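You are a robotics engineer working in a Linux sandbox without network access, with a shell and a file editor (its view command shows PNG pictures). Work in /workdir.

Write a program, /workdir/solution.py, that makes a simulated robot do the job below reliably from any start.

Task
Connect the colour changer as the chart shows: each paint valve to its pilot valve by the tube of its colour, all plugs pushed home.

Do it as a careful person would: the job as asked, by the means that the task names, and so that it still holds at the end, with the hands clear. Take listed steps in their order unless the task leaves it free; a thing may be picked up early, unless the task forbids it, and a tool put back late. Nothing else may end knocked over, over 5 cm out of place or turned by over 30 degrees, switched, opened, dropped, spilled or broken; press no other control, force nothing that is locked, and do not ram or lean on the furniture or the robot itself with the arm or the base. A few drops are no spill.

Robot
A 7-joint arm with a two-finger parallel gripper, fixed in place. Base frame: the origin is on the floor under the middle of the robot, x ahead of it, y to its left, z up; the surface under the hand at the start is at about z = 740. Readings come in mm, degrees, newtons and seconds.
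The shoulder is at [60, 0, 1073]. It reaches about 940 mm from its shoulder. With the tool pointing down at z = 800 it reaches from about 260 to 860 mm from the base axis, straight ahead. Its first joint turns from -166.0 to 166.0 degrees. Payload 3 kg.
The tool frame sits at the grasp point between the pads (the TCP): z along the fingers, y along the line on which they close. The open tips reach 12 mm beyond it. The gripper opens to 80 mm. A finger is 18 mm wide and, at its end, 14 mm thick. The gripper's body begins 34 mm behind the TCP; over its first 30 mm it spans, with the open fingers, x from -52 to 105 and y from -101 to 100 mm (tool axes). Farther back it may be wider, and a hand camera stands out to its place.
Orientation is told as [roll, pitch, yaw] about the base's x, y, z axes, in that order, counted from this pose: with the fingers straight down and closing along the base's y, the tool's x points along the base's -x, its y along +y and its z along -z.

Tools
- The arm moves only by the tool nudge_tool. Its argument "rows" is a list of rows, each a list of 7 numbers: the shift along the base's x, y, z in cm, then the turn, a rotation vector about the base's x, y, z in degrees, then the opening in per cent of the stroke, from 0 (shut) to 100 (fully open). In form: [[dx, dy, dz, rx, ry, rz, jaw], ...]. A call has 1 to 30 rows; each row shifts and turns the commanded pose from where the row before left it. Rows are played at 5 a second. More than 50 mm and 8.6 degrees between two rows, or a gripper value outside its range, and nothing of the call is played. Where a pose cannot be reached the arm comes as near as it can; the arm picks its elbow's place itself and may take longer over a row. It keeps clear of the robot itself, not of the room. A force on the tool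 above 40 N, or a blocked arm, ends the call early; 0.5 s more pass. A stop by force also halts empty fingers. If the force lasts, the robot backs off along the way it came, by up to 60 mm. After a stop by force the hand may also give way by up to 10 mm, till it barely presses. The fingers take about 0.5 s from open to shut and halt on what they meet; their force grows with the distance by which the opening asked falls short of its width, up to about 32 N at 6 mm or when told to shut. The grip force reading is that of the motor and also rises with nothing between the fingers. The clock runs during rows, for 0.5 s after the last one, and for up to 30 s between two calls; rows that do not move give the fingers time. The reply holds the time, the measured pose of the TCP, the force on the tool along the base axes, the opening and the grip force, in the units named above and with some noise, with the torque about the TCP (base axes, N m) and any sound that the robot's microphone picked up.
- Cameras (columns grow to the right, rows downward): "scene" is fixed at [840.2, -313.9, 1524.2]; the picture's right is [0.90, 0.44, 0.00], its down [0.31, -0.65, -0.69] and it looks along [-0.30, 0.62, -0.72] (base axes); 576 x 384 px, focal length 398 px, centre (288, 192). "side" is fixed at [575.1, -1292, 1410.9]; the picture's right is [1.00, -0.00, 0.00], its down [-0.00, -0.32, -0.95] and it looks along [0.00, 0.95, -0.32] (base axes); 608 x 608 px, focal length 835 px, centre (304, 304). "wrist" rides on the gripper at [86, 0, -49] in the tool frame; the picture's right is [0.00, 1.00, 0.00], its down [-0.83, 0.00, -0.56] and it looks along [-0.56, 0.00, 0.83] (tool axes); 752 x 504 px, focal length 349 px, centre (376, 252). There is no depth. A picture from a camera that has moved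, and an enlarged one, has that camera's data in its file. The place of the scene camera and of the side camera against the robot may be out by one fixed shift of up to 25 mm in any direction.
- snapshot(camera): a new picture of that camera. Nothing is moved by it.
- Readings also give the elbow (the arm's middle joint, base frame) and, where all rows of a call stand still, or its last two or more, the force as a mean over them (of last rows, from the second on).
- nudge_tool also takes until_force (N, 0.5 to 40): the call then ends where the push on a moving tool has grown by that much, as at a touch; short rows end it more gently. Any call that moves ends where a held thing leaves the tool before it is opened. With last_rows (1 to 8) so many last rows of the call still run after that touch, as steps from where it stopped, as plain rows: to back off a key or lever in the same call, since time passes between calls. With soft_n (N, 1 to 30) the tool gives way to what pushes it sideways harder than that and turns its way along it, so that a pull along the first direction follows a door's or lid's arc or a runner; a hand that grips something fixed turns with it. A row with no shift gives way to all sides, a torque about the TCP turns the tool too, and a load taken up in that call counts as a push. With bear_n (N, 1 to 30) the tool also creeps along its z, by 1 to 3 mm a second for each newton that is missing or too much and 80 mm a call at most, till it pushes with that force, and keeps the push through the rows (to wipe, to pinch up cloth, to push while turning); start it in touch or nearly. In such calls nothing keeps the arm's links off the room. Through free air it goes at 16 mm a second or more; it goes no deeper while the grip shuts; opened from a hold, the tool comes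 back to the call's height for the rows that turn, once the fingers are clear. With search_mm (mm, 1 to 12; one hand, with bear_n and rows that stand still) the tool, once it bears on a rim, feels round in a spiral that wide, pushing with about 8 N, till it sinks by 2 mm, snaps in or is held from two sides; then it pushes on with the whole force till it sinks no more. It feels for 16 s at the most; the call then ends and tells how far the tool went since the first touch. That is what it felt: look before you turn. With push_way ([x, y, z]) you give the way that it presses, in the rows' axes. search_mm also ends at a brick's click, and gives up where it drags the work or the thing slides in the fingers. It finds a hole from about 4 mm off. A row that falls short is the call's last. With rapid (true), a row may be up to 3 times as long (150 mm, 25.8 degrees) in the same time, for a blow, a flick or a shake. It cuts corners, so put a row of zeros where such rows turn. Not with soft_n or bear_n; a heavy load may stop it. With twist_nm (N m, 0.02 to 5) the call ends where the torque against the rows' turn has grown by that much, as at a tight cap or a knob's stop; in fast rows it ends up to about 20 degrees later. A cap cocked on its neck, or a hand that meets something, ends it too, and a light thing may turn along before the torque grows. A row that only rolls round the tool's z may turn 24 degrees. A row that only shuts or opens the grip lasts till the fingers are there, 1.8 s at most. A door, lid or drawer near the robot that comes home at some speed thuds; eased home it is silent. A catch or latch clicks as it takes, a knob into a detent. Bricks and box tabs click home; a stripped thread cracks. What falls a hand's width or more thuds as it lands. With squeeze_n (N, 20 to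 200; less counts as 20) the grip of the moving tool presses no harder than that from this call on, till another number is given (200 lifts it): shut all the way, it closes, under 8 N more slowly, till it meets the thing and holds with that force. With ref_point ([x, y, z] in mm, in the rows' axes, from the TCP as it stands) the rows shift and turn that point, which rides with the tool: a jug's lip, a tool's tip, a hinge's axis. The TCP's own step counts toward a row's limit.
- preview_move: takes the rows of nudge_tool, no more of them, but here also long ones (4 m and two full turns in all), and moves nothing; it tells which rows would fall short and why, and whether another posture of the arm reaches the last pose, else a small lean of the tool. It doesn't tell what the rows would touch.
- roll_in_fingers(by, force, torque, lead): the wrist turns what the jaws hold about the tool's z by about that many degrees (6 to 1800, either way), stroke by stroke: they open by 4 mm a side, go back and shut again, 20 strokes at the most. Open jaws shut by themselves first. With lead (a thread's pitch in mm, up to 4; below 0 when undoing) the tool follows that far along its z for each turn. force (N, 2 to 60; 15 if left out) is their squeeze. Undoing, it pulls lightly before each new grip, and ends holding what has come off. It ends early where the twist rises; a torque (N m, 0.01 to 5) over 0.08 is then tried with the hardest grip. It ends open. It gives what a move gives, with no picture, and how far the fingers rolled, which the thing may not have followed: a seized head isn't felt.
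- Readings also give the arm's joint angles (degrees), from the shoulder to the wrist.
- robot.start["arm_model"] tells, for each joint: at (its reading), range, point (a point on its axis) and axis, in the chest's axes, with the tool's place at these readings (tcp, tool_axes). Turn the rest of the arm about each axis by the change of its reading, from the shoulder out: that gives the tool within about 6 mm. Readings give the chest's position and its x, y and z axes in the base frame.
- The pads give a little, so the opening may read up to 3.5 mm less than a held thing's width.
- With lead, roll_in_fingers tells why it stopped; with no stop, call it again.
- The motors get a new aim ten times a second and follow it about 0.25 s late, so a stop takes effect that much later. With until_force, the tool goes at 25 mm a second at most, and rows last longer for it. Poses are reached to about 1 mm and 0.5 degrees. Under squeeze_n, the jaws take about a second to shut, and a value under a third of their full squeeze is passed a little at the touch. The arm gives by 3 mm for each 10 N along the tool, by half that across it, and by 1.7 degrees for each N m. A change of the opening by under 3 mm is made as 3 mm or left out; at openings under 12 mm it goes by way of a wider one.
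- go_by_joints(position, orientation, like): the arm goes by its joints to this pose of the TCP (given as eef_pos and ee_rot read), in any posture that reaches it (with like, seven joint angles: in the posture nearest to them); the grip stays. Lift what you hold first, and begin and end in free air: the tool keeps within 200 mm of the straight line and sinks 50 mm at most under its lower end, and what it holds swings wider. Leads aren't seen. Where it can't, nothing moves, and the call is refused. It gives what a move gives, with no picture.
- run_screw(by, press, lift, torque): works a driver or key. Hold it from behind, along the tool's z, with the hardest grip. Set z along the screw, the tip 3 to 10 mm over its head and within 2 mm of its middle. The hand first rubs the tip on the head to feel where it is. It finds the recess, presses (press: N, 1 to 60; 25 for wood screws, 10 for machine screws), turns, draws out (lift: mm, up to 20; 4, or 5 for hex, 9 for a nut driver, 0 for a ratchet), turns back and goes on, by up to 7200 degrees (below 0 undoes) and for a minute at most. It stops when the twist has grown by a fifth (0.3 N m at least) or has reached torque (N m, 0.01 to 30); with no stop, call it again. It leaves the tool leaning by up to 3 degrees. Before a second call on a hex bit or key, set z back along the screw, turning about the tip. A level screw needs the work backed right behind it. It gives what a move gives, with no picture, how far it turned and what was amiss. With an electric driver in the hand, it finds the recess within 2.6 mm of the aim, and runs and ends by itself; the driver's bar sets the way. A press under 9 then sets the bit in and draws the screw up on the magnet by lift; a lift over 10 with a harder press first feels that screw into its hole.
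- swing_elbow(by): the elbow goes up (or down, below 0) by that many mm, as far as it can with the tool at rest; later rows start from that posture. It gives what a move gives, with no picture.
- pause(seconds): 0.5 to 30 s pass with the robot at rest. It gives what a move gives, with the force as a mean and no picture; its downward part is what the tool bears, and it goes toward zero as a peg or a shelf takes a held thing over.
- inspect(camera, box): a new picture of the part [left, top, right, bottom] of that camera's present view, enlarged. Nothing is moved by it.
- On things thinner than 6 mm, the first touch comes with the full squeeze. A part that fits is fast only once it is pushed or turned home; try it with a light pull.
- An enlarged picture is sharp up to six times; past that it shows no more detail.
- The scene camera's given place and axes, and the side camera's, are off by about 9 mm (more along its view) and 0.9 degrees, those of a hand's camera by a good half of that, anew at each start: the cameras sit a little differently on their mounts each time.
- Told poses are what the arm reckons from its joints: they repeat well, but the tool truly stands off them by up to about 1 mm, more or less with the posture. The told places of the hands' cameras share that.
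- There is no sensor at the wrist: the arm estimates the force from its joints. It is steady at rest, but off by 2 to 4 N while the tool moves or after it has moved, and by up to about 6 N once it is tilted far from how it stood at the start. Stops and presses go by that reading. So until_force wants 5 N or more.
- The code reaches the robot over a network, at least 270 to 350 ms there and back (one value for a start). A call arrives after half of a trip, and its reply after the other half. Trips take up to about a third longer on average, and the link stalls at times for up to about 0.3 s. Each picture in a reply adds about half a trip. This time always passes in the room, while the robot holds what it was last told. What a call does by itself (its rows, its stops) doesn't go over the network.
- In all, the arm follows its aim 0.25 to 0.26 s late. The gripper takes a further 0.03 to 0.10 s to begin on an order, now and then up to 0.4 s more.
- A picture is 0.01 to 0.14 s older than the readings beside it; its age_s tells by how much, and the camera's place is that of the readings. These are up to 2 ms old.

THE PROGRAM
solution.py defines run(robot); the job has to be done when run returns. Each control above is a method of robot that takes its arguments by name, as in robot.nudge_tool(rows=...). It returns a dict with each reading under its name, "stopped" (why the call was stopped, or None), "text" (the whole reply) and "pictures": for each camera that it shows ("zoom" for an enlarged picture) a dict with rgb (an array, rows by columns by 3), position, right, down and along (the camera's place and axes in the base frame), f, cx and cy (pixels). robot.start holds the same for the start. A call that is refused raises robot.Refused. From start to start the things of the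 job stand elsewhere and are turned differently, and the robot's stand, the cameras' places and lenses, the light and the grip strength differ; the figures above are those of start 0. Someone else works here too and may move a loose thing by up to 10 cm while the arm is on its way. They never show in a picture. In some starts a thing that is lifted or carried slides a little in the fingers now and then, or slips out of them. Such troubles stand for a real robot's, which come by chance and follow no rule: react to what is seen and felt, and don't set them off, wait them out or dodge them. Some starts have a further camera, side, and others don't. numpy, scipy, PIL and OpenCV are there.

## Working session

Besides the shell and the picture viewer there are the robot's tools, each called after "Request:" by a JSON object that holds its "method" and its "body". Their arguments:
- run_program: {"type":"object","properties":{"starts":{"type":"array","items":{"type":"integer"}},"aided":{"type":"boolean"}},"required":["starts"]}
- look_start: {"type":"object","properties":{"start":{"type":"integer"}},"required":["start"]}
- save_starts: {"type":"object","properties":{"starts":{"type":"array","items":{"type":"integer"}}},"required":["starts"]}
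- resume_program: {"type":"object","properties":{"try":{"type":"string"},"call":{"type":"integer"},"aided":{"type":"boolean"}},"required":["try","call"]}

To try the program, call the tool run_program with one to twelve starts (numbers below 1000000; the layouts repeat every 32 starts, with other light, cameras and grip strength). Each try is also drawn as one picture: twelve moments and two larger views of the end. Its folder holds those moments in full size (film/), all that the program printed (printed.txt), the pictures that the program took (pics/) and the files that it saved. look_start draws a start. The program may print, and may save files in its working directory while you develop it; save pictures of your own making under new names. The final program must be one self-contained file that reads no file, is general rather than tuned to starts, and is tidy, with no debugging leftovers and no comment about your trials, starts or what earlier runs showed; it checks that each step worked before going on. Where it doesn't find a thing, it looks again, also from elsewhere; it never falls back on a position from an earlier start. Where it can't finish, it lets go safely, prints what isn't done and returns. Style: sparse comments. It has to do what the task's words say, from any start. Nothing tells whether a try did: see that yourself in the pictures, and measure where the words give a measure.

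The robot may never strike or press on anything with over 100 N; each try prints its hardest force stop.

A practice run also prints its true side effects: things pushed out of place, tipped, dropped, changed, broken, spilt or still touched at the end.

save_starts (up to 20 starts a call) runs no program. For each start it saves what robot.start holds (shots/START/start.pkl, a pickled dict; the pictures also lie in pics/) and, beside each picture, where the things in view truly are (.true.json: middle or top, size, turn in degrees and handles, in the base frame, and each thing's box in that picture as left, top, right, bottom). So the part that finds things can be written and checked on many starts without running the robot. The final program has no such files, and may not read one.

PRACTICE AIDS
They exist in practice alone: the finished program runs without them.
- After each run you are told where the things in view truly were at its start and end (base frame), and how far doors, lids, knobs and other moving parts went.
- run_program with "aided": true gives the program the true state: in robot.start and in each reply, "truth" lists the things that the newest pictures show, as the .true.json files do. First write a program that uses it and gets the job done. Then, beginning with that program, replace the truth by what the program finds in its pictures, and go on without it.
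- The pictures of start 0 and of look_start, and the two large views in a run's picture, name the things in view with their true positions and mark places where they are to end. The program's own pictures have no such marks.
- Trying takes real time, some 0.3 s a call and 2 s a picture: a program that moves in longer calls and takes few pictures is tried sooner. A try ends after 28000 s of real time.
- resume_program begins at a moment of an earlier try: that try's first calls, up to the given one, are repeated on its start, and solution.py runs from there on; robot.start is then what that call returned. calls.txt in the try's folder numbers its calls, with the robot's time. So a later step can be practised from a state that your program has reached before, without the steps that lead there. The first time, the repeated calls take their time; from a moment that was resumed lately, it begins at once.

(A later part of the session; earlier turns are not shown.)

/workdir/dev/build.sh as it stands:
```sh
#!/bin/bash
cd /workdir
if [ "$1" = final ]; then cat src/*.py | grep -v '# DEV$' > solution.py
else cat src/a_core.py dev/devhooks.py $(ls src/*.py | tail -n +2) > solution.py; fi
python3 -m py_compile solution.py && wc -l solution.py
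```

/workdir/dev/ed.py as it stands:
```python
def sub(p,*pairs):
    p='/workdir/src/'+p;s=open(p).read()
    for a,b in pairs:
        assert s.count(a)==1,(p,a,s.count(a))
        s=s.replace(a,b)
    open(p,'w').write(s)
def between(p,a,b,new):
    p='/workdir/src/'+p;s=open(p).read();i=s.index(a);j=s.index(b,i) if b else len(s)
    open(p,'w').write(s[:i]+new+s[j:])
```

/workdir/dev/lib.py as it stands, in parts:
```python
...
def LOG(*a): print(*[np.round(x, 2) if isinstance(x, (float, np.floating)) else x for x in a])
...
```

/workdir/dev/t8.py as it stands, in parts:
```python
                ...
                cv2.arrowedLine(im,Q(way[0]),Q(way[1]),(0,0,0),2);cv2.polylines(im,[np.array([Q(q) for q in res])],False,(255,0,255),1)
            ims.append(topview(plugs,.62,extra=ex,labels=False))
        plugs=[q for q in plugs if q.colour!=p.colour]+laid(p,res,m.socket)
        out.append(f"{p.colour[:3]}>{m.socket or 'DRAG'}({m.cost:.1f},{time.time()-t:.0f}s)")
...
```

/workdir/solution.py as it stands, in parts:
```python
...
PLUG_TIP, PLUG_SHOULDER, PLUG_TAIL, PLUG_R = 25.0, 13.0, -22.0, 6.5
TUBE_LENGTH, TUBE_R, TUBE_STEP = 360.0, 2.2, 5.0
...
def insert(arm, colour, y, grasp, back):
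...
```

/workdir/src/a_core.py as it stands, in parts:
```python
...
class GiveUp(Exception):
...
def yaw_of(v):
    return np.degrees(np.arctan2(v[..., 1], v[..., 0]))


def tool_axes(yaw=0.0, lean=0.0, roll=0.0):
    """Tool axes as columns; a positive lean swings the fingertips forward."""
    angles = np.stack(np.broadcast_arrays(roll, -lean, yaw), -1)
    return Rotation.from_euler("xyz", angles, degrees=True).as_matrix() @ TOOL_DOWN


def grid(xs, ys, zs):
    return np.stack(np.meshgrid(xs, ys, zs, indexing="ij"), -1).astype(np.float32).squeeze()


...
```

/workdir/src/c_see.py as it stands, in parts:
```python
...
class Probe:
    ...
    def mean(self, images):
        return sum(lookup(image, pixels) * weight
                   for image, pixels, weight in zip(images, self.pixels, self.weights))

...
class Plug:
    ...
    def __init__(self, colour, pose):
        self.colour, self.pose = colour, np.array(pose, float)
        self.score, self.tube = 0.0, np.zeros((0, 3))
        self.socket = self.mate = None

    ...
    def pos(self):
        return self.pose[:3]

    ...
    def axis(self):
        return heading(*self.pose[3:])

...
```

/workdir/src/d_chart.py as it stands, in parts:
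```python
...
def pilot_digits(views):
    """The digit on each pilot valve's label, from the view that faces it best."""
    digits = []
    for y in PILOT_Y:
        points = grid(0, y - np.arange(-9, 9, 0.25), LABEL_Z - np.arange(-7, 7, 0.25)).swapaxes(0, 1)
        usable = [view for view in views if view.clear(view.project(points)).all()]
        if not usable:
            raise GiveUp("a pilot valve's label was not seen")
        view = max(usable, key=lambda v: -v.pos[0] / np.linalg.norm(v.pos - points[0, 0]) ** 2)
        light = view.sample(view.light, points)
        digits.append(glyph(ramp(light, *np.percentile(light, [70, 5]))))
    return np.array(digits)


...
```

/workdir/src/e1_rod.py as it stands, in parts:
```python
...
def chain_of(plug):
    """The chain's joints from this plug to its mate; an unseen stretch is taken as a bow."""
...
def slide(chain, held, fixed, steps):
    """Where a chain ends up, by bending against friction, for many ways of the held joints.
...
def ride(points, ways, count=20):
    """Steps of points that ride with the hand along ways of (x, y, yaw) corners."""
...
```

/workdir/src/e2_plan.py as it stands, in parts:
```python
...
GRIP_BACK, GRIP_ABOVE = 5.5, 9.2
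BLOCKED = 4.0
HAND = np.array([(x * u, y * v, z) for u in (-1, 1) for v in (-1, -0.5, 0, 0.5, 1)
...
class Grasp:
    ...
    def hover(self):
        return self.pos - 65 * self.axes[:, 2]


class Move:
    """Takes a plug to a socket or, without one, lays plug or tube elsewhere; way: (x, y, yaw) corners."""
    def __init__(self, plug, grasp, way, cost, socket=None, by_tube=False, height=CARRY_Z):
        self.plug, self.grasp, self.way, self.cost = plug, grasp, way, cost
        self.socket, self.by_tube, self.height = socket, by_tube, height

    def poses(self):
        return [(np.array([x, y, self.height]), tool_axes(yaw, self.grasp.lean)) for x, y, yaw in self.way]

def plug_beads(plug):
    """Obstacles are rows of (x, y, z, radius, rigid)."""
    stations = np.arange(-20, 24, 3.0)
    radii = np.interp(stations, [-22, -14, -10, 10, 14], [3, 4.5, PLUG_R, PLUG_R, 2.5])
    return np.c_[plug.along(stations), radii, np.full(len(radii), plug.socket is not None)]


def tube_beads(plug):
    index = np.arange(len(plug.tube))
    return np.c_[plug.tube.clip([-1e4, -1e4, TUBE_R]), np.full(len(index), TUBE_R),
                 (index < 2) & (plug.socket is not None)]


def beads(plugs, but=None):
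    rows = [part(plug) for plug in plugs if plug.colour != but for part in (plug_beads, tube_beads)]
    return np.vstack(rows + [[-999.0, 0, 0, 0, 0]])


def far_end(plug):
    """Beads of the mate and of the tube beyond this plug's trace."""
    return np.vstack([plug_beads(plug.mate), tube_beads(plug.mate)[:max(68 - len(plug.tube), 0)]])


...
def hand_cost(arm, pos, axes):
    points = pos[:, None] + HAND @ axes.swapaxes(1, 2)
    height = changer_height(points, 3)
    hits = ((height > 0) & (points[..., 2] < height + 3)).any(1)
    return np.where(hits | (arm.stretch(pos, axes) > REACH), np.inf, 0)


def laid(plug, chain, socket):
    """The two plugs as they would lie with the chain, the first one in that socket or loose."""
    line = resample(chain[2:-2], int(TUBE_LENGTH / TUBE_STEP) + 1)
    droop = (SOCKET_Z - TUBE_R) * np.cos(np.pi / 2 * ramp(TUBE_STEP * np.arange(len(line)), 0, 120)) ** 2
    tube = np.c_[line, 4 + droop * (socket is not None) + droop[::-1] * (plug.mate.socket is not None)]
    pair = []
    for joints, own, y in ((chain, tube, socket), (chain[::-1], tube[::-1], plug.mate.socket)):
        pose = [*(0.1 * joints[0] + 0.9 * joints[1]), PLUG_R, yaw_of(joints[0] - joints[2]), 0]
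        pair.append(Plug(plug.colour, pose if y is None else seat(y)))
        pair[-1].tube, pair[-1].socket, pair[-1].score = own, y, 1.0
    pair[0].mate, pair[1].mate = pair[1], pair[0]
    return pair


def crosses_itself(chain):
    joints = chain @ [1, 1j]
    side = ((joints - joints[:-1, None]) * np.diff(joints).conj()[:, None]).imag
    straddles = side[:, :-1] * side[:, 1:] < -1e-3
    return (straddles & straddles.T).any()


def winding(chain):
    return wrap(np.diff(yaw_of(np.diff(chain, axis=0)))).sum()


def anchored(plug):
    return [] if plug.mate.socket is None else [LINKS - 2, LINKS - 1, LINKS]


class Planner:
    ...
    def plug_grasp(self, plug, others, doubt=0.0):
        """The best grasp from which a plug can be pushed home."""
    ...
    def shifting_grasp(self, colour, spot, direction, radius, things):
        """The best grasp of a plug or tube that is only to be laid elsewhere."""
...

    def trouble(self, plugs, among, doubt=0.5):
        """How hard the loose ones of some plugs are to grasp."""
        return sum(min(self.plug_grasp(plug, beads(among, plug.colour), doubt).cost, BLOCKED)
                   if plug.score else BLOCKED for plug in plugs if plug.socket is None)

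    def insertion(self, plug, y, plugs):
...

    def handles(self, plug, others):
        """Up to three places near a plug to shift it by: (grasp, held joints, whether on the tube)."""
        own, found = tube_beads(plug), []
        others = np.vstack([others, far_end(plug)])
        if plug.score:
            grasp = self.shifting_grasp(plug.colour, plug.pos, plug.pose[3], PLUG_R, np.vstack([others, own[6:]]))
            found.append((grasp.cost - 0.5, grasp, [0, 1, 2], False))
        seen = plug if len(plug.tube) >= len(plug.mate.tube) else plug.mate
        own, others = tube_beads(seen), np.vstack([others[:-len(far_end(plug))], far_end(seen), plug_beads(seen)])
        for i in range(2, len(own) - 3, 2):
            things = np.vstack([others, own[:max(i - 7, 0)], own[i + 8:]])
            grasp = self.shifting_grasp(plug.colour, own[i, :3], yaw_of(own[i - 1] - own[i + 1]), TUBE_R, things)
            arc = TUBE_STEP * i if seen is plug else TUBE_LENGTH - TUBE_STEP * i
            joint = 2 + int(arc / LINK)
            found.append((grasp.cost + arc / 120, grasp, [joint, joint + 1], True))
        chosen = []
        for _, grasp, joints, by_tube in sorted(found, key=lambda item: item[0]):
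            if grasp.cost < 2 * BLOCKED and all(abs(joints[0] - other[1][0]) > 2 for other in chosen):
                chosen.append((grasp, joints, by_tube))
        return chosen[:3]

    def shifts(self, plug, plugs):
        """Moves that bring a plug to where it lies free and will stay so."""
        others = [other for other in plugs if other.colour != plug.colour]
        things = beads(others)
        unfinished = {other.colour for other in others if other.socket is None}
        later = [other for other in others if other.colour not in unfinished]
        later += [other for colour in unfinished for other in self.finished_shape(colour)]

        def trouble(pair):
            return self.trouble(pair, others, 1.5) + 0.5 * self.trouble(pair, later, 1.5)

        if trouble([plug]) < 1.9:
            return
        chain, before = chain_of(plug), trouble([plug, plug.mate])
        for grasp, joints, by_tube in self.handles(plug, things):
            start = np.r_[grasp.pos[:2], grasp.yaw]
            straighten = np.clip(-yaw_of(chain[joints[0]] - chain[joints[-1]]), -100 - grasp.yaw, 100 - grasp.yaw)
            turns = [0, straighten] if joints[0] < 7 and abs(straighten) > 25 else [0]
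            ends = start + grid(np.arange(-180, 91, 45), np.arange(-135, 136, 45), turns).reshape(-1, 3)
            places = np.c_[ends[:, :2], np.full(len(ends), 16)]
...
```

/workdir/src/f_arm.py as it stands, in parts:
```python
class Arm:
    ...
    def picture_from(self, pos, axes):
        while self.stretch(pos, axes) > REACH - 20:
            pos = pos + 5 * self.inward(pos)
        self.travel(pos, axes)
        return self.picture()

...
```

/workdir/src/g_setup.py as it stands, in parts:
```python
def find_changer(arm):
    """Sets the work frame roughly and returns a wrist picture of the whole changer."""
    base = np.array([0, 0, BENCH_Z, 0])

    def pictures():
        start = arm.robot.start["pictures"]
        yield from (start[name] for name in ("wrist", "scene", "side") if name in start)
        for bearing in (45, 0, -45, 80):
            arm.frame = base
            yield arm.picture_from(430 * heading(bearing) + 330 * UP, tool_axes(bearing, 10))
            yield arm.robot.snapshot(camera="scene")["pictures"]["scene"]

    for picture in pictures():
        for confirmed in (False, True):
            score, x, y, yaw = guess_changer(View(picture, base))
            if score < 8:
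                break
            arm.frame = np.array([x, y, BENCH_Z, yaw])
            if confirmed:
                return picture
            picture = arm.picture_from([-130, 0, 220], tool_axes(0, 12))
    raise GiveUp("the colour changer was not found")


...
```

View /workdir/pics/a.png

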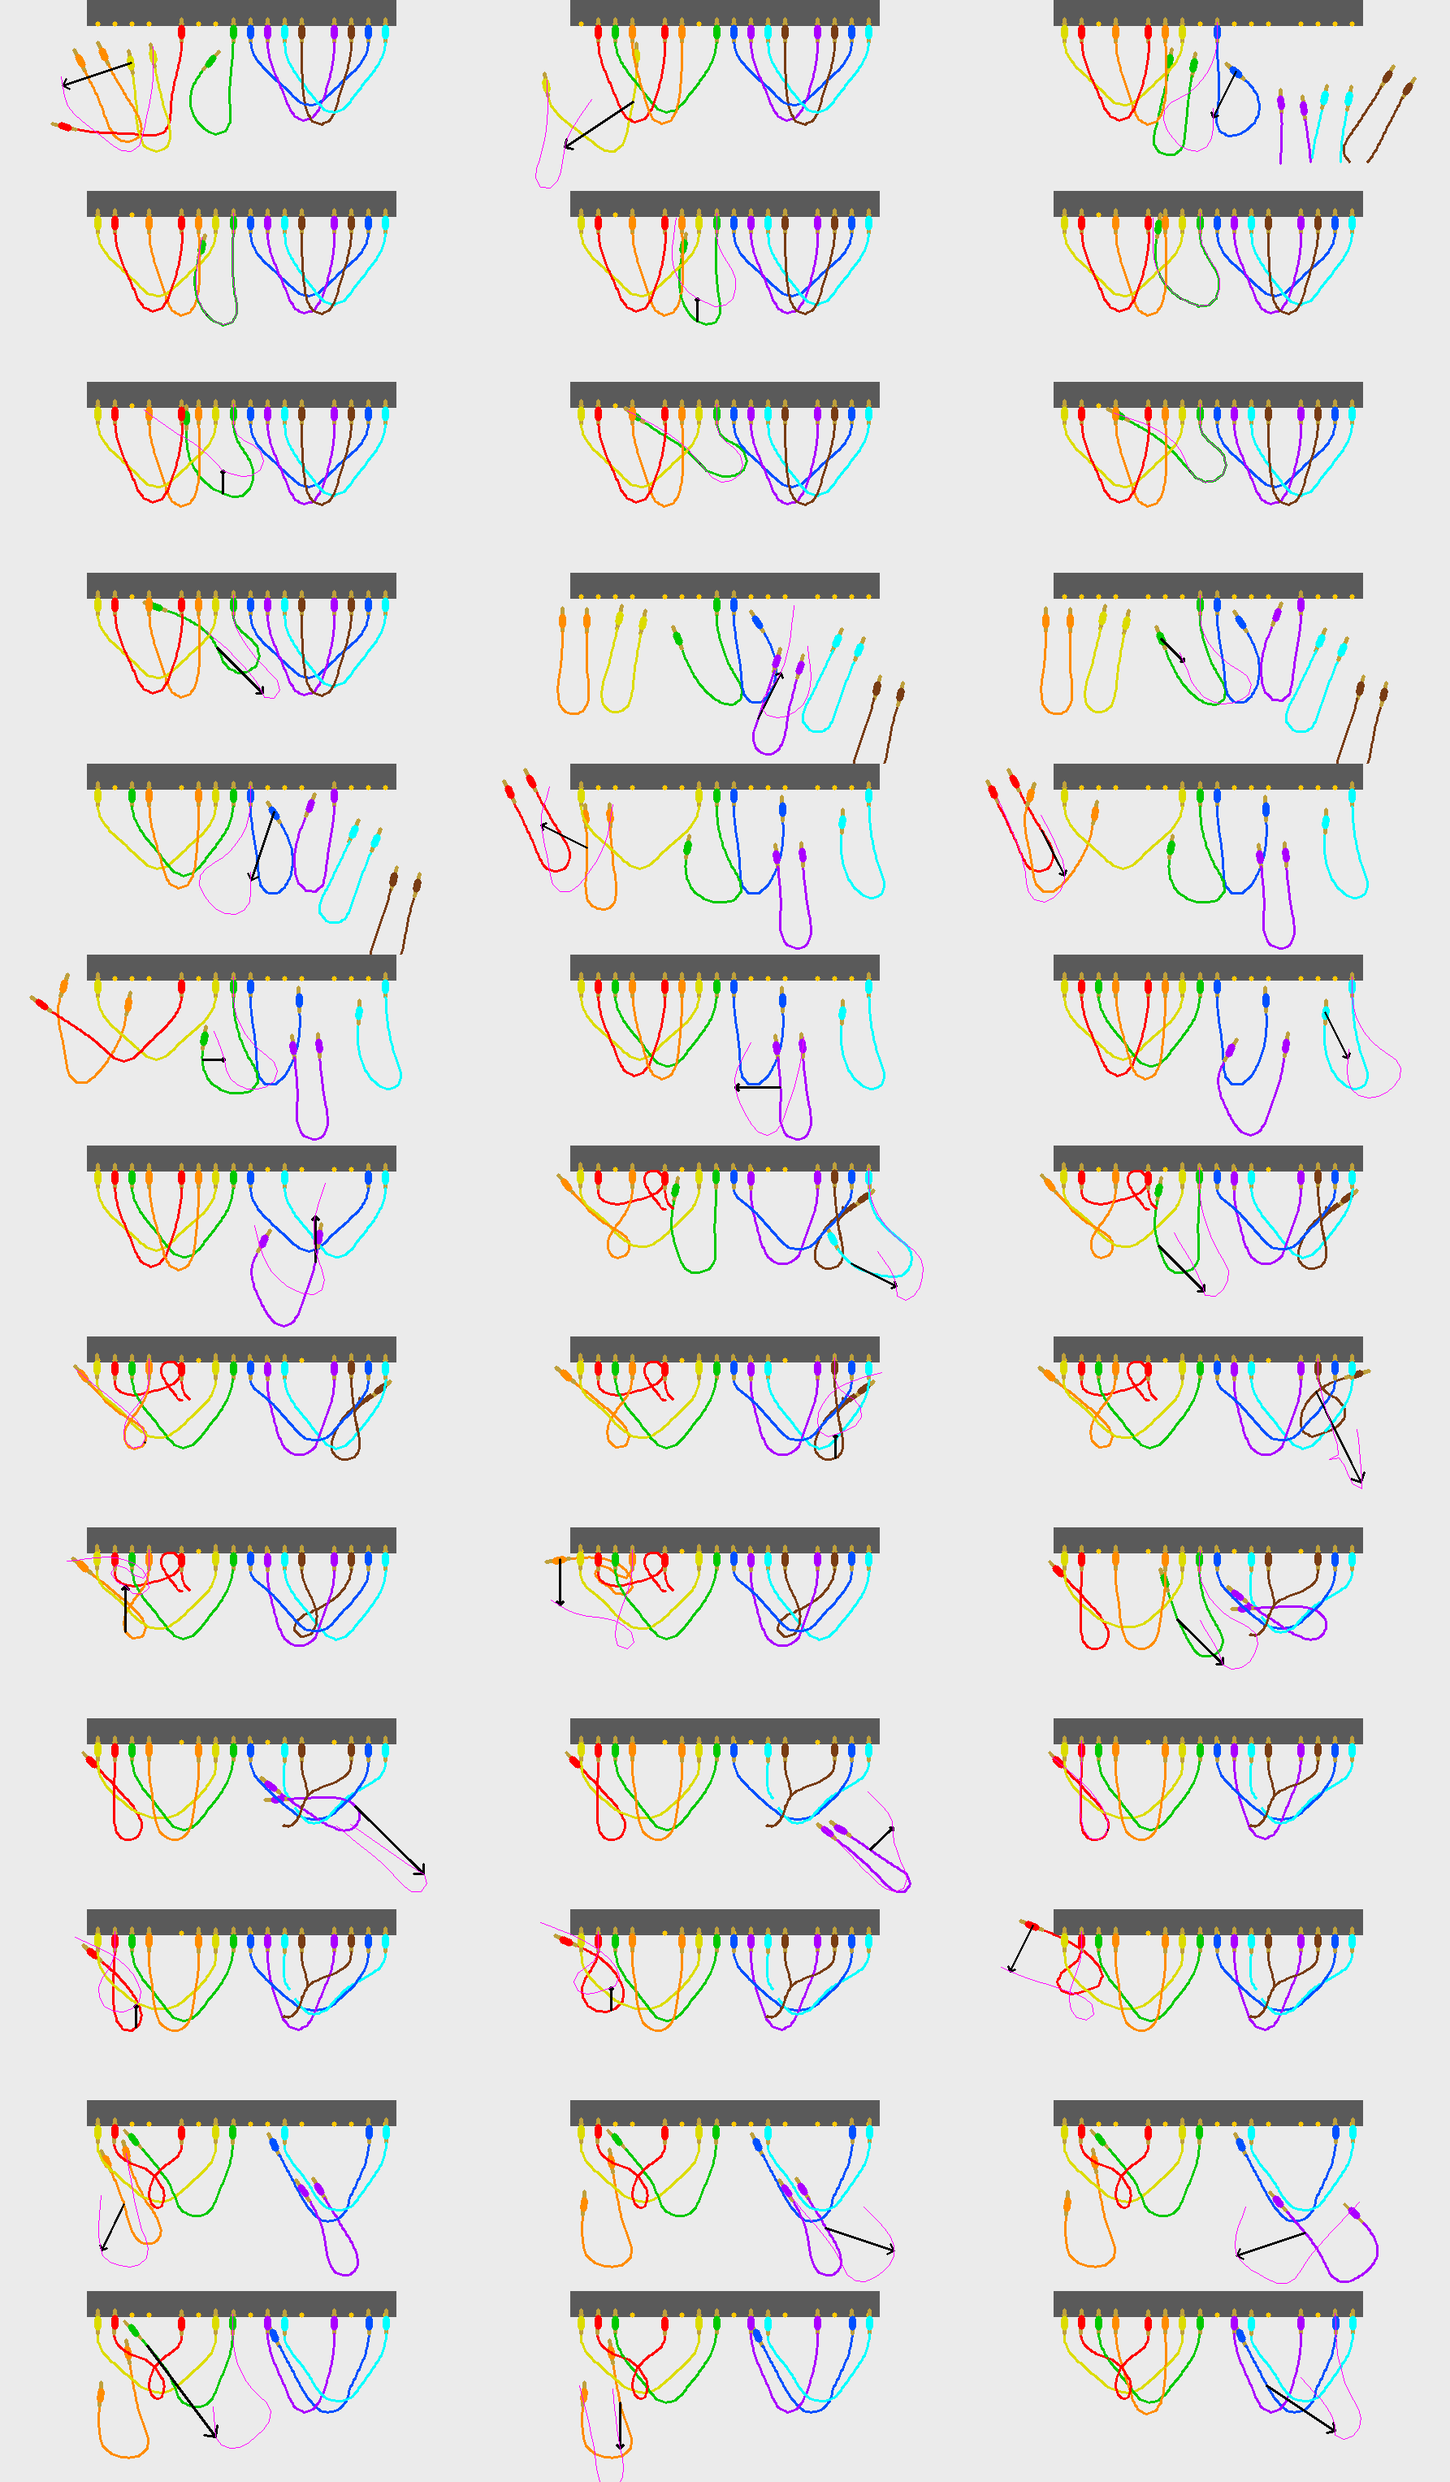

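```bash
cd /workdir/dev && python3 - <<'E'
from ed import *
sub('e2_plan.py',("BLOCKED = 4.0","BLOCKED, BURIED = 3.5, 6.0"),
("        self.socket, self.by_tube, self.height = socket, by_tube, height\n","        self.socket, self.by_tube, self.height = socket, by_tube, height\n        self.before = self.after = None\n        self.hindrances = {}\n"),
("def beads(plugs, but=None):\n    rows = [part(plug) for plug in plugs if plug.colour != but for part","def beads(plugs):\n    rows = [part(plug) for plug in plugs for part"),
("    pair[0].mate, pair[1].mate = pair[1], pair[0]\n    return pair\n","    pair[0].mate, pair[1].mate = pair[1], pair[0]\n    return tuple(pair)\n"),
("pair[-1].tube, pair[-1].socket, pair[-1].score = own, y, 1.0","pair[-1].tube, pair[-1].socket, pair[-1].score, pair[-1].doubt = own, y, 1.0, 0.9"),
)
sub('c_see.py',("        self.score, self.tube = 0.0, np.zeros((0, 3))","        self.score, self.doubt, self.tube = 0.0, 0.0, np.zeros((0, 3))"))
between('e2_plan.py','    def trouble(self','    def handles','''    def insertion(self, plug, y, others=()):
        grasp = self.plug_grasp(plug, beads(others), plug.doubt)
        x0, y0 = grasp.hover[:2]
        out = min(x0, -70, -25 - 105 * np.sin(np.radians(min(abs(grasp.yaw), 90))))
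        way = [(x0, y0, grasp.yaw), (out, y0, grasp.yaw), (-70, y, 0)]
        return Move(plug, grasp, way, grasp.cost if plug.score else np.inf, socket=y)

    def insertions(self, pair):
        """All insertions that can follow from a tube's lie, with the lie that each leaves."""
        moves = []
        for plug in pair:
            for y in self.sockets[plug.colour]:
                if plug.socket is not None or plug.mate.socket == y:
                    continue
                move, chain = self.insertion(plug, y), chain_of(plug)
                way = [(*move.grasp.pos[:2], plug.pose[3]), *move.way, (-PLUG_SHOULDER - GRIP_BACK, y, 0)]
                chain = slide(chain, [0, 1, 2], anchored(plug), ride(chain[:3], [way], 15))[0]
                move.before, move.after = pair, laid(plug, chain, y)
                if plug.mate.socket is None:
                    plain_bow = 180 * np.sign(2 * y - sum(self.sockets[plug.colour]))
                    move.twist = 8 * (abs(winding(chain) - plain_bow) > 180) + 3 * crosses_itself(chain)
                    move.after[1].score = plug.mate.score
                moves += [move] + self.insertions(move.after)
        return moves

    def hindrance(self, move, pair):
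        """What another tube, lying so, adds to the cost of an insertion."""
        plug = move.plug
        if pair not in move.hindrances:
            things, extra = beads(pair), 0.0
            if move.cost < BLOCKED and np.linalg.norm(things[:, :2] - plug.pos[:2], axis=1).min() < 55:
                cost = self.plug_grasp(plug, things, max(plug.doubt, pair[0].doubt)).cost
                extra = np.clip(cost - move.cost, 0, BLOCKED)
            if plug.doubt == pair[0].doubt == 0 and pair[0].socket is pair[1].socket is None:
                offsets = things[:, None, :3] - plug.tube
                extra += 0.7 * (offsets[np.linalg.norm(offsets[..., :2], axis=-1) < 7, 2].sum() > 4)
            move.hindrances[pair] = extra
        return move.hindrances[pair]

    def order(self, pairs, moves):
        """Beam search for the cheapest order: its total, and (move, cost, the other tubes then) per step."""
        lies = list(pairs) + [move.after for move in moves]
        before = np.array([lies.index(move.before) for move in moves])
        table = np.array([[self.hindrance(move, lie) if lie[0].colour != move.plug.colour else 0
                           for move in moves] for lie in lies])
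        own, twist = np.array([(min(move.cost, BLOCKED), move.twist) for move in moves]).T
        hold = np.array([move.plug.mate.socket is not None for move in moves])
        states, totals = (np.arange(len(lies)) < len(pairs))[None], np.zeros(1)
        history = []
        for step in range(sum(plug.socket is None for pair in pairs for plug in pair)):
            costs = own + states @ table
            costs = np.where(costs < BLOCKED, costs, BURIED + hold + 0.2 * (costs - BLOCKED))
            parent, chosen = np.nonzero(states[:, before])
            sums = totals[parent] + (costs + twist)[parent, chosen] * 0.99 ** step
            rank = sums.argsort()[:4000]
            parent, chosen, sums = parent[rank], chosen[rank], sums[rank]
            grown, every = states[parent], np.arange(len(parent))
            grown[every, before[chosen]], grown[every, len(pairs) + chosen] = False, True
            keep = np.sort(np.unique(grown @ 2 ** np.arange(len(lies)), return_index=True)[1])
            history.append((states, costs, parent[keep], chosen[keep]))
            states, totals = grown[keep], sums[keep]
        plan, i = [], 0
        for states, costs, parent, chosen in history[::-1]:
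            move, cost, i = moves[chosen[i]], costs[parent[i], chosen[i]], parent[i]
            others = [plug for k in np.flatnonzero(states[i]) if lies[k] is not move.before for plug in lies[k]]
            plan.insert(0, (move, cost, others))
        return totals[0], plan

''')
sub('e2_plan.py',("        self.hindrances = {}\n","        self.twist, self.hindrances = 0.0, {}\n"))
between('e2_plan.py','    def handles',None,'''    def handles(self, plug, others):
        """Up to three places near a plug to shift it by: (grasp, held joints, whether on the tube)."""
        found = []
        if plug.score:
            things = np.vstack([others, far_end(plug), tube_beads(plug)[6:]])
            grasp = self.shifting_grasp(plug.colour, plug.pos, plug.pose[3], PLUG_R, things)
            found.append((grasp.cost - 0.5, grasp, [0, 1, 2], False))
        for end in (plug, plug.mate):
            own, rest = tube_beads(end), np.vstack([others, far_end(end), plug_beads(end)])
            for i in range(2, len(own) - 3, 2):
                arc = TUBE_STEP * i if end is plug else TUBE_LENGTH - TUBE_STEP * i
                if end is plug or arc > TUBE_STEP * len(plug.tube):
                    things = np.vstack([rest, own[:max(i - 7, 0)], own[i + 8:]])
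                    direction, joint = yaw_of(own[i - 1] - own[i + 1]), 2 + int(arc / LINK)
                    grasp = self.shifting_grasp(plug.colour, own[i, :3], direction, TUBE_R, things)
                    found.append((grasp.cost + arc / 80, grasp, [joint, joint + 1], True))
        chosen = []
        for _, grasp, joints, by_tube in sorted(found, key=lambda item: item[0]):
            if grasp.cost < 2 * BURIED and all(abs(joints[0] - other[1][0]) > 2 for other in chosen):
                chosen.append((grasp, joints, by_tube))
        return chosen[:3]

    def shifts(self, plug, handle, things):
        """Moves that lay a plug elsewhere by one handle, costed without regard to how it then lies."""
        (grasp, joints, by_tube), chain = handle, chain_of(plug)
        start = np.r_[grasp.pos[:2], grasp.yaw]
        straighten = np.clip(-yaw_of(chain[joints[0]] - chain[joints[-1]]), -100 - grasp.yaw, 100 - grasp.yaw)
        turns = [0, straighten] if joints[0] < 7 and abs(straighten) > 25 else [0]
        ends = start + grid(np.arange(-160, 81, 40), np.arange(-180, 181, 45), turns).reshape(-1, 3)
        slack = LINK * (LINKS - 1.5 - joints[-1]) - 25 if anchored(plug) else np.inf
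        ends = ends[(abs(ends[:, :2] - [-165, 0]) < [105, 420]).all(1) & (abs(ends - start).max(1) > 20)
                    & (np.linalg.norm(ends[:, :2] - chain[-3], axis=1) < slack)]
        if len(ends) == 0:
            return
        steps = ride(chain[joints], [[start, end] for end in ends], 10)
        for end, result in zip(ends, slide(chain, joints, anchored(plug), steps)):
            path = np.linspace(start, end, 12)
            beside = np.linalg.norm(things[:, None, :2] - path[:, :2], axis=-1).min(1) < 30
            height = max([30, grasp.pos[2], *(things[beside, 2] + things[beside, 3] + 16)])
            places = np.c_[path[:, :2], np.r_[np.full(11, height), 16]]
            cost = 2 + grasp.cost + 0.5 * by_tube + joints[0] / 12 + np.linalg.norm(end - start) / 250
            cost += hand_cost(self.arm, places, tool_axes(path[:, 2], grasp.lean)).max()
            cost += (-235 - result[[1, -2], 0]).clip(0).sum() / 10 + (-300 - result[:, 0]).clip(0).mean() / 15
            pushed = joints[0] > 3 and (result[1] - chain[1]) @ plug.axis[:2] > 10
            if cost < np.inf and not pushed:
                move = Move(plug, grasp, [start, end], cost + 2 * crosses_itself(result), None, by_tube, height)
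                move.after = laid(plug, result, None)
                yield move

    def promising_shifts(self, plug, others_now, others_then):
        things, later = beads(others_now), beads(others_then)

        def promise(move):
            costs = [self.plug_grasp(end, later, 1.5).cost for end in move.after if end.socket is None]
            if costs[0] >= BLOCKED:
                move.cost += 2 + (move.after[0].pos[0] - plug.pos[0]) / 40
            return move.cost + sum(cost if cost < BLOCKED else BURIED for cost in costs)

        for handle in self.handles(plug, things):
            yield from sorted(self.shifts(plug, handle, things), key=promise)[:3]

    def choose(self, plugs):
        """The next move, or None."""
        pairs = {plug.colour: (plug, plug.mate) for plug in plugs}
        options = {colour: self.insertions(pair) for colour, pair in pairs.items()}
        if not any(options.values()):
            return None
        total, plan = self.order(pairs.values(), sum(options.values(), []))
        LOG("plan", round(total, 1), " ".join(f"{m.plug.colour[:3]}{m.socket:.0f}:{c + m.twist:.1f}" for m, c, _ in plan))  # DEV

        def others(colour):
            return [plug for plug in plugs if plug.colour != colour]

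        stuck, choices = [], []
        for move, cost, others_then in plan:
            colour = move.plug.colour
            plug = move.plug if move.before is pairs[colour] else next(
                first.plug.mate for first, _, _ in plan if first.after is move.before)
            if cost + move.twist >= BLOCKED:
                stuck.append((plug, others_then))
            if plug is move.plug and not choices:
                direct = self.insertion(plug, move.socket, others(colour))
                if direct.cost < BLOCKED:
                    choices.append((total, direct))
                elif cost < BLOCKED:
                    stuck.append((plug, others_then))
        for plug, others_then in stuck[:3]:
            for move in self.promising_shifts(plug, others(plug.colour), others_then):
                lies = {**pairs, plug.colour: move.after}
                moves = {**options, plug.colour: self.insertions(move.after)}
                choices.append((move.cost + self.order(lies.values(), sum(moves.values(), []))[0], move))
        for move, _, _ in plan[:1] if plan[0][1] >= BLOCKED else ():
            direct = self.insertion(move.plug, move.socket, others(move.plug.colour))
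            choices.append((total - plan[0][1] + 1.3 * direct.cost, direct))
        return min((choice for choice in choices if choice[0] < np.inf), key=lambda c: c[0], default=(0, None))[1]


''')
E
sed -i 's/\]+laid(p,res,m.socket)/]+list(laid(p,res,m.socket))/; s/topview(plugs,.62/topview(plugs,.5/' t8.py; python3 t8.py 009_start0:0 009_start12:0 009_start18:0 009_start25:1 009_start0:-1 009_start12:-1 009_start25:-1
```

```text
009_start0 0 pur>-184.0(0.0,2s) red>119.0(0.0,1s) ora>85.0(0.0,1s) yel>286.0(0.0,1s) bro>-119.0(0.1,1s) bro>-218.0(0.1,0s) gre>218.0(0.0,0s) blu>-252.0(0.0,0s) blu>-17.0(0.4,0s) red>252.0(0.6,0s) yel>51.0(0.3,0s) gre>17.0(0.1,0s) pur>-51.0(0.6,0s) whi>-85.0(0.0,0s) whi>-286.0(0.3,0s) ora>184.0(0.6,0s)
009_start12 0 yel>286.0(0.0,2s) gre>218.0(0.0,1s) pur>-184.0(0.1,1s) blu>-252.0(0.0,1s) pur>-51.0(0.0,1s) blu>-17.0(0.4,1s) whi>-85.0(0.0,1s) bro>-119.0(0.0,0s) bro>-218.0(0.4,0s) whi>-286.0(0.2,0s) yel>51.0(1.6,0s) gre>17.0(0.5,0s) ora>85.0(1.0,0s) ora>184.0(0.3,0s) red>119.0(1.8,0s) red>252.0(0.5,0s)
009_start18 0 yel>DRAG(2.9,9s) whi>DRAG(2.8,5s) blu>-17.0(0.0,1s) gre>218.0(0.0,1s) gre>17.0(0.0,1s) ora>85.0(0.0,1s) pur>-184.0(0.0,1s) blu>-252.0(0.2,0s) yel>51.0(0.6,0s) ora>184.0(0.4,0s) yel>286.0(0.1,0s) pur>-51.0(1.8,0s) whi>-85.0(0.0,0s) bro>-119.0(0.2,0s) whi>-286.0(0.3,0s) bro>-218.0(0.5,0s)
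009_start25 0 pur>DRAG(3.5,6s) ora>DRAG(4.6,3s) gre>17.0(0.0,1s) gre>218.0(0.0,1s) blu>-17.0(0.0,1s) yel>51.0(0.1,0s) pur>-184.0(0.4,0s) pur>-51.0(0.7,0s) whi>-85.0(0.0,0s) ora>85.0(0.8,0s) red>119.0(1.6,0s) red>252.0(0.2,0s) ora>184.0(0.5,0s) blu>-252.0(1.9,0s) whi>-286.0(0.6,0s)
009_start0 0 whi>DRAG(3.4,1s) gre>DRAG(3.5,1s) bro>DRAG(3.6,1s) gre>218.0(0.0,0s) whi>-85.0(0.0,0s) bro>DRAG(8.6,1s) bro>-119.0(0.5,0s) ora>85.0(11.0,0s)
009_start12 0 pur>DRAG(4.2,2s) pur>DRAG(3.3,2s) gre>DRAG(3.3,1s) gre>218.0(0.0,0s) pur>-51.0(0.1,0s) pur>-184.0(0.2,0s) red>DRAG(6.9,0s) red>119.0(10.3,0s)
009_start25 0 ora>DRAG(6.5,3s) gre>DRAG(4.2,2s) pur>DRAG(3.5,2s) blu>DRAG(5.7,1s) gre>218.0(0.0,0s) ora>85.0(0.0,0s) pur>-51.0(0.0,0s) ora>184.0(0.5,0s) pur>-184.0(1.8,0s) blu>-17.0(0.7,0s)
```

```bash
cd /workdir/dev && python3 - <<'E'
from ed import *
sub('e2_plan.py',("sums = totals[parent] + (costs + twist)[parent, chosen] * 0.99 ** step","urgency = np.where(costs < BLOCKED, 1.01, 0.995) ** step\n            sums = totals[parent] + (costs * urgency + twist)[parent, chosen]"),
("choices.append((total, direct))","choices.append((total + 4 * (move is not plan[0][0]), direct))"),
('''        for move, _, _ in plan[:1] if plan[0][1] >= BLOCKED else ():
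            direct = self.insertion(move.plug, move.socket, others(move.plug.colour))
            choices.append((total - plan[0][1] + 1.3 * direct.cost, direct))
        return min((choice for choice in choices if choice[0] < np.inf), key=lambda c: c[0], default=(0, None))[1]
''','''        first = plan[0][0]
        tight = self.insertion(first.plug, first.socket, others(first.plug.colour))
        if tight.cost < BURIED:
            choices.append((total + tight.cost - BLOCKED + 1e-6 if tight.cost >= BLOCKED else total, tight))
        return min(choices, key=lambda choice: choice[0], default=(0, None))[1]
'''),
("cost + 2 * crosses_itself(result), None","cost + 2 * (crosses_itself(result) > crossed), None"),
("        start = np.r_[grasp.pos[:2], grasp.yaw]\n","        start, crossed = np.r_[grasp.pos[:2], grasp.yaw], crosses_itself(chain)\n"))
sub('e2_plan.py',('''        if tight.cost < BURIED:
            choices.append((total + tight.cost - BLOCKED + 1e-6 if tight.cost >= BLOCKED else total, tight))''','''        if BLOCKED <= tight.cost < BURIED:
            choices.append((total + tight.cost - BLOCKED, tight))'''))
sub('d_chart.py',('''            raise GiveUp("a pilot valve's label was not seen")''','''            return None'''))
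sub('g_setup.py',("arm.picture_from([-130, 0, 220]","arm.picture_from(np.array([-130, 0, 220])"))
E
./build.sh; cd ..; git add -A >/dev/null; git commit -qm a
```

```text
1469 solution.py
bash: git: command not found
bash: git: command not found
```

Request:
{"method": "run_program", "body": {"starts": [0,12,18,25,5,6]}}

```text
start 0: the program ran to its end; ended at 3452 s after 1885 calls; force stops 3, the hardest at 40 N; side effects: none; picture: runs/010_start0/film.png
truly, at the start (base frame, mm): red tube middle [255.0, 347.0, 742.0]; red plug middle [307.0, 448.0, 746.0], turned -39.0 degrees; red plug middle [344.0, 417.0, 746.0], turned -39.0 degrees; orange tube middle [409.0, 408.0, 744.0]; orange plug middle [424.0, 525.0, 746.0], turned -18.0 degrees; orange plug middle [466.0, 501.0, 746.0], turned -19.0 degrees; yellow tube middle [449.0, 349.0, 745.0]; yellow plug middle [493.0, 450.0, 746.0], turned -36.0 degrees; yellow plug middle [533.0, 428.0, 746.0], turned -35.0 degrees; green tube middle [487.0, 274.0, 744.0]; green plug middle [588.0, 323.0, 746.0], turned -74.0 degrees; green plug middle [601.0, 277.0, 747.0], turned -78.0 degrees; blue tube middle [608.0, 223.0, 743.0]; blue plug middle [657.0, 329.0, 746.0], turned -47.0 degrees; blue plug middle [690.0, 293.0, 746.0], turned -47.0 degrees; purple tube middle [668.0, 171.0, 743.0]
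truly, at the end (base frame, mm): red tube middle [549.0, 408.0, 782.0]; red plug middle [514.0, 516.0, 780.0], turned 135.0 degrees; red plug middle [607.0, 422.0, 780.0], turned -47.0 degrees; orange tube middle [525.0, 398.0, 769.0]; orange plug middle [561.0, 469.0, 780.0], turned -45.0 degrees; orange plug middle [632.0, 399.0, 780.0], turned -45.0 degrees; yellow tube middle [535.0, 433.0, 772.0]; yellow plug middle [490.0, 541.0, 780.0], turned -43.0 degrees; yellow plug middle [656.0, 375.0, 780.0], turned 134.0 degrees; green tube middle [538.0, 367.0, 768.0]; green plug middle [538.0, 493.0, 780.0], turned -46.0 degrees; green plug middle [678.0, 349.0, 780.0], turned 134.0 degrees; blue tube middle [726.0, 175.0, 764.0]; blue plug middle [704.0, 327.0, 780.0], turned -45.0 degrees; blue plug middle [870.0, 161.0, 780.0], turned -46.0 degrees; purple tube middle [699.0, 183.0, 759.0]
All eight tubes are connected as the chart shows.

start 12: the program ran to its end; ended at 1762 s after 1060 calls; force stops 1, the hardest at 40 N; side effects: none; picture: runs/010_start12/film.png
truly, at the start (base frame, mm): red tube middle [184.0, 515.0, 743.0]; red plug middle [249.0, 608.0, 746.0], turned -47.0 degrees; red plug middle [281.0, 572.0, 746.0], turned -47.0 degrees; orange tube middle [209.0, 308.0, 743.0]; orange plug middle [209.0, 421.0, 746.0], turned -12.0 degrees; orange plug middle [256.0, 411.0, 746.0], turned -12.0 degrees; yellow tube middle [253.0, 430.0, 746.0]; yellow plug middle [328.0, 514.0, 746.0], turned -55.0 degrees; yellow plug middle [355.0, 474.0, 746.0], turned -55.0 degrees; green tube middle [343.0, 302.0, 743.0]; green plug middle [419.0, 386.0, 746.0], turned -54.0 degrees; green plug middle [447.0, 347.0, 746.0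], turned -54.0 degrees; blue tube middle [424.0, 137.0, 744.0]; blue plug middle [421.0, 250.0, 746.0], turned -9.0 degrees; blue plug middle [468.0, 241.0, 746.0], turned -12.0 degrees; purple tube middle [455.0, 72.0, 745.0]
truly, at the end (base frame, mm): red tube middle [317.0, 444.0, 780.0]; red plug middle [431.0, 458.0, 780.0], turned 135.0 degrees; red plug middle [337.0, 552.0, 780.0], turned -42.0 degrees; orange tube middle [345.0, 392.0, 761.0]; orange plug middle [385.0, 504.0, 780.0], turned -45.0 degrees; orange plug middle [455.0, 435.0, 780.0], turned -45.0 degrees; yellow tube middle [331.0, 427.0, 760.0]; yellow plug middle [313.0, 576.0, 780.0], turned -43.0 degrees; yellow plug middle [478.0, 410.0, 780.0], turned -45.0 degrees; green tube middle [362.0, 388.0, 761.0]; green plug middle [361.0, 528.0, 780.0], turned -45.0 degrees; green plug middle [503.0, 386.0, 780.0], turned -45.0 degrees; blue tube middle [544.0, 235.0, 767.0]; blue plug middle [527.0, 361.0, 780.0], turned -44.0 degrees; blue plug middle [693.0, 196.0, 780.0], turned -47.0 degrees; purple tube middle [540.0, 230.0, 764.0]
All eight tubes are connected as the chart shows.

start 18: the program ran to its end; ended at 1804 s after 1033 calls; force stops 2, the hardest at 40 N; side effects: none; picture: runs/010_start18/film.png
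truly, at the start (base frame, mm): red tube middle [248.0, 618.0, 743.0]; red plug middle [321.0, 704.0, 746.0], turned -53.0 degrees; red plug middle [350.0, 666.0, 746.0], turned -53.0 degrees; orange tube middle [343.0, 556.0, 743.0]; orange plug middle [406.0, 650.0, 746.0], turned -46.0 degrees; orange plug middle [439.0, 615.0, 746.0], turned -46.0 degrees; yellow tube middle [411.0, 492.0, 743.0]; yellow plug middle [489.0, 574.0, 746.0], turned -56.0 degrees; yellow plug middle [516.0, 534.0, 746.0], turned -56.0 degrees; green tube middle [539.0, 349.0, 743.0]; green plug middle [541.0, 462.0, 746.0], turned -13.0 degrees; green plug middle [587.0, 451.0, 746.0], turned -13.0 degrees; blue tube middle [611.0, 275.0, 748.0]; blue plug middle [626.0, 386.0, 746.0], turned -20.0 degrees; blue plug middle [671.0, 370.0, 746.0], turned -20.0 degrees; purple tube middle [566.0, 217.0, 743.0]
truly, at the end (base frame, mm): red tube middle [470.0, 495.0, 760.0]; red plug middle [478.0, 623.0, 780.0], turned -45.0 degrees; red plug middle [572.0, 528.0, 780.0], turned -45.0 degrees; orange tube middle [489.0, 465.0, 761.0]; orange plug middle [526.0, 574.0, 780.0], turned -45.0 degrees; orange plug middle [597.0, 505.0, 780.0], turned -45.0 degrees; yellow tube middle [486.0, 491.0, 762.0]; yellow plug middle [452.0, 640.0, 779.0], turned -37.0 degrees; yellow plug middle [619.0, 480.0, 780.0], turned -46.0 degrees; green tube middle [507.0, 457.0, 758.0]; green plug middle [501.0, 597.0, 780.0], turned -44.0 degrees; green plug middle [644.0, 457.0, 780.0], turned -45.0 degrees; blue tube middle [685.0, 284.0, 765.0]; blue plug middle [667.0, 432.0, 780.0], turned -44.0 degrees; blue plug middle [835.0, 267.0, 780.0], turned -45.0 degrees; purple tube middle [667.0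, 285.0, 758.0]
All eight tubes are connected as the chart shows.

start 25: the program ran to its end; ended at 1637 s after 978 calls; force stops 2, the hardest at 40 N; side effects: none; picture: runs/010_start25/film.png
truly, at the start (base frame, mm): red tube middle [382.0, 534.0, 743.0]; red plug middle [394.0, 647.0, 746.0], turned -18.0 degrees; red plug middle [439.0, 632.0, 746.0], turned -18.0 degrees; orange tube middle [409.0, 406.0, 743.0]; orange plug middle [466.0, 504.0, 746.0], turned -43.0 degrees; orange plug middle [501.0, 471.0, 746.0], turned -43.0 degrees; yellow tube middle [486.0, 315.0, 743.0]; yellow plug middle [544.0, 412.0, 746.0], turned -43.0 degrees; yellow plug middle [579.0, 379.0, 746.0], turned -43.0 degrees; green tube middle [495.0, 187.0, 743.0]; green plug middle [555.0, 283.0, 746.0], turned -45.0 degrees; green plug middle [589.0, 249.0, 746.0], turned -45.0 degrees; blue tube middle [661.0, 174.0, 743.0]; blue plug middle [718.0, 272.0, 746.0], turned -42.0 degrees; blue plug middle [753.0, 240.0, 746.0], turned -42.0 degrees; purple tube middle [627.0, 79.0, 744.0]
truly, at the end (base frame, mm): red tube middle [487.0, 394.0, 760.0]; red plug middle [514.0, 517.0, 780.0], turned -45.0 degrees; red plug middle [607.0, 422.0, 780.0], turned -45.0 degrees; orange tube middle [527.0, 356.0, 762.0]; orange plug middle [562.0, 469.0, 780.0], turned -45.0 degrees; orange plug middle [632.0, 399.0, 780.0], turned -45.0 degrees; yellow tube middle [508.0, 393.0, 760.0]; yellow plug middle [490.0, 540.0, 780.0], turned -45.0 degrees; yellow plug middle [655.0, 374.0, 780.0], turned -46.0 degrees; green tube middle [539.0, 353.0, 761.0]; green plug middle [538.0, 492.0, 780.0], turned -45.0 degrees; green plug middle [680.0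, 351.0, 780.0], turned -45.0 degrees; blue tube middle [721.0, 178.0, 763.0]; blue plug middle [704.0, 326.0, 780.0], turned -45.0 degrees; blue plug middle [870.0, 160.0, 780.0], turned -45.0 degrees; purple tube middle [700.0, 181.0, 760.0]
All eight tubes are connected as the chart shows.

start 5: the program ran to its end; ended at 1830 s after 1098 calls; force stops 2, the hardest at 40 N; side effects: none; picture: runs/010_start5/film.png
truly, at the start (base frame, mm): red tube middle [133.0, 606.0, 743.0]; red plug middle [226.0, 671.0, 746.0], turned -68.0 degrees; red plug middle [244.0, 626.0, 746.0], turned -68.0 degrees; orange tube middle [254.0, 494.0, 743.0]; orange plug middle [288.0, 598.0, 746.0], turned -22.0 degrees; orange plug middle [332.0, 580.0, 746.0], turned -22.0 degrees; yellow tube middle [233.0, 381.0, 743.0]; yellow plug middle [290.0, 479.0, 746.0], turned -42.0 degrees; yellow plug middle [325.0, 447.0, 747.0], turned -42.0 degrees; green tube middle [335.0, 421.0, 743.0]; green plug middle [357.0, 533.0, 746.0], turned -51.0 degrees; green plug middle [387.0, 496.0, 746.0], turned -51.0 degrees; blue tube middle [441.0, 196.0, 744.0]; blue plug middle [440.0, 310.0, 746.0], turned -11.0 degrees; blue plug middle [484.0, 298.0, 747.0], turned -10.0 degrees; purple tube middle [495.0, 204.0, 744.0]
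truly, at the end (base frame, mm): red tube middle [309.0, 501.0, 761.0]; red plug middle [337.0, 623.0, 780.0], turned -46.0 degrees; red plug middle [431.0, 529.0, 780.0], turned -45.0 degrees; orange tube middle [336.0, 475.0, 762.0]; orange plug middle [385.0, 575.0, 780.0], turned -45.0 degrees; orange plug middle [455.0, 505.0, 780.0], turned -45.0 degrees; yellow tube middle [331.0, 499.0, 760.0]; yellow plug middle [312.0, 646.0, 779.0], turned -45.0 degrees; yellow plug middle [479.0, 481.0, 780.0], turned -45.0 degrees; green tube middle [382.0, 475.0, 761.0]; green plug middle [503.0, 457.0, 780.0], turned -46.0 degrees; green plug middle [361.0, 599.0, 780.0], turned -45.0 degrees; blue tube middle [546.0, 285.0, 762.0]; blue plug middle [527.0, 433.0, 780.0], turned -45.0 degrees; blue plug middle [694.0, 267.0, 780.0], turned -45.0 degrees; purple tube middle [514.0, 309.0, 760.0]
All eight tubes are connected as the chart shows.

start 6: the program ran to its end; ended at 1709 s after 953 calls; force stops 9, the hardest at 60 N; side effects: none; picture: runs/010_start6/film.png
truly, at the start (base frame, mm): red tube middle [124.0, 494.0, 743.0]; red plug middle [226.0, 544.0, 746.0], turned -76.0 degrees; red plug middle [238.0, 497.0, 746.0], turned -76.0 degrees; orange tube middle [282.0, 309.0, 743.0]; orange plug middle [270.0, 422.0, 746.0], turned -6.0 degrees; orange plug middle [317.0, 416.0, 746.0], turned -6.0 degrees; yellow tube middle [293.0, 221.0, 744.0]; yellow plug middle [327.0, 329.0, 746.0], turned -29.0 degrees; yellow plug middle [369.0, 305.0, 746.0], turned -30.0 degrees; green tube middle [405.0, 253.0, 743.0]; green plug middle [430.0, 364.0, 746.0], turned -25.0 degrees; green plug middle [473.0, 344.0, 746.0],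 turned -25.0 degrees; blue tube middle [473.0, 191.0, 743.0]; blue plug middle [496.0, 302.0, 746.0], turned -24.0 degrees; blue plug middle [540.0, 283.0, 746.0], turned -24.0 degrees; purple tube middle [489.0, 30.0, 744.0]
truly, at the end (base frame, mm): red tube middle [344.0, 394.0, 762.0]; red plug middle [372.0, 516.0, 780.0], turned -46.0 degrees; red plug middle [466.0, 423.0, 780.0], turned -45.0 degrees; orange tube middle [375.0, 362.0, 761.0]; orange plug middle [420.0, 468.0, 780.0], turned -45.0 degrees; orange plug middle [490.0, 399.0, 780.0], turned -45.0 degrees; yellow tube middle [367.0, 392.0, 764.0]; yellow plug middle [348.0, 541.0, 780.0], turned -45.0 degrees; yellow plug middle [515.0, 375.0, 780.0], turned -45.0 degrees; green tube middle [398.0, 352.0, 760.0]; green plug middle [396.0, 492.0, 780.0], turned -45.0 degrees; green plug middle [538.0, 350.0, 780.0], turned -45.0 degrees; blue tube middle [582.0, 178.0, 763.0]; blue plug middle [563.0, 327.0, 780.0], turned -45.0 degrees; blue plug middle [728.0, 160.0, 780.0], turned -45.0 degrees; purple tube middle [565.0, 176.0, 764.0]
All eight tubes are connected as the chart shows.
```

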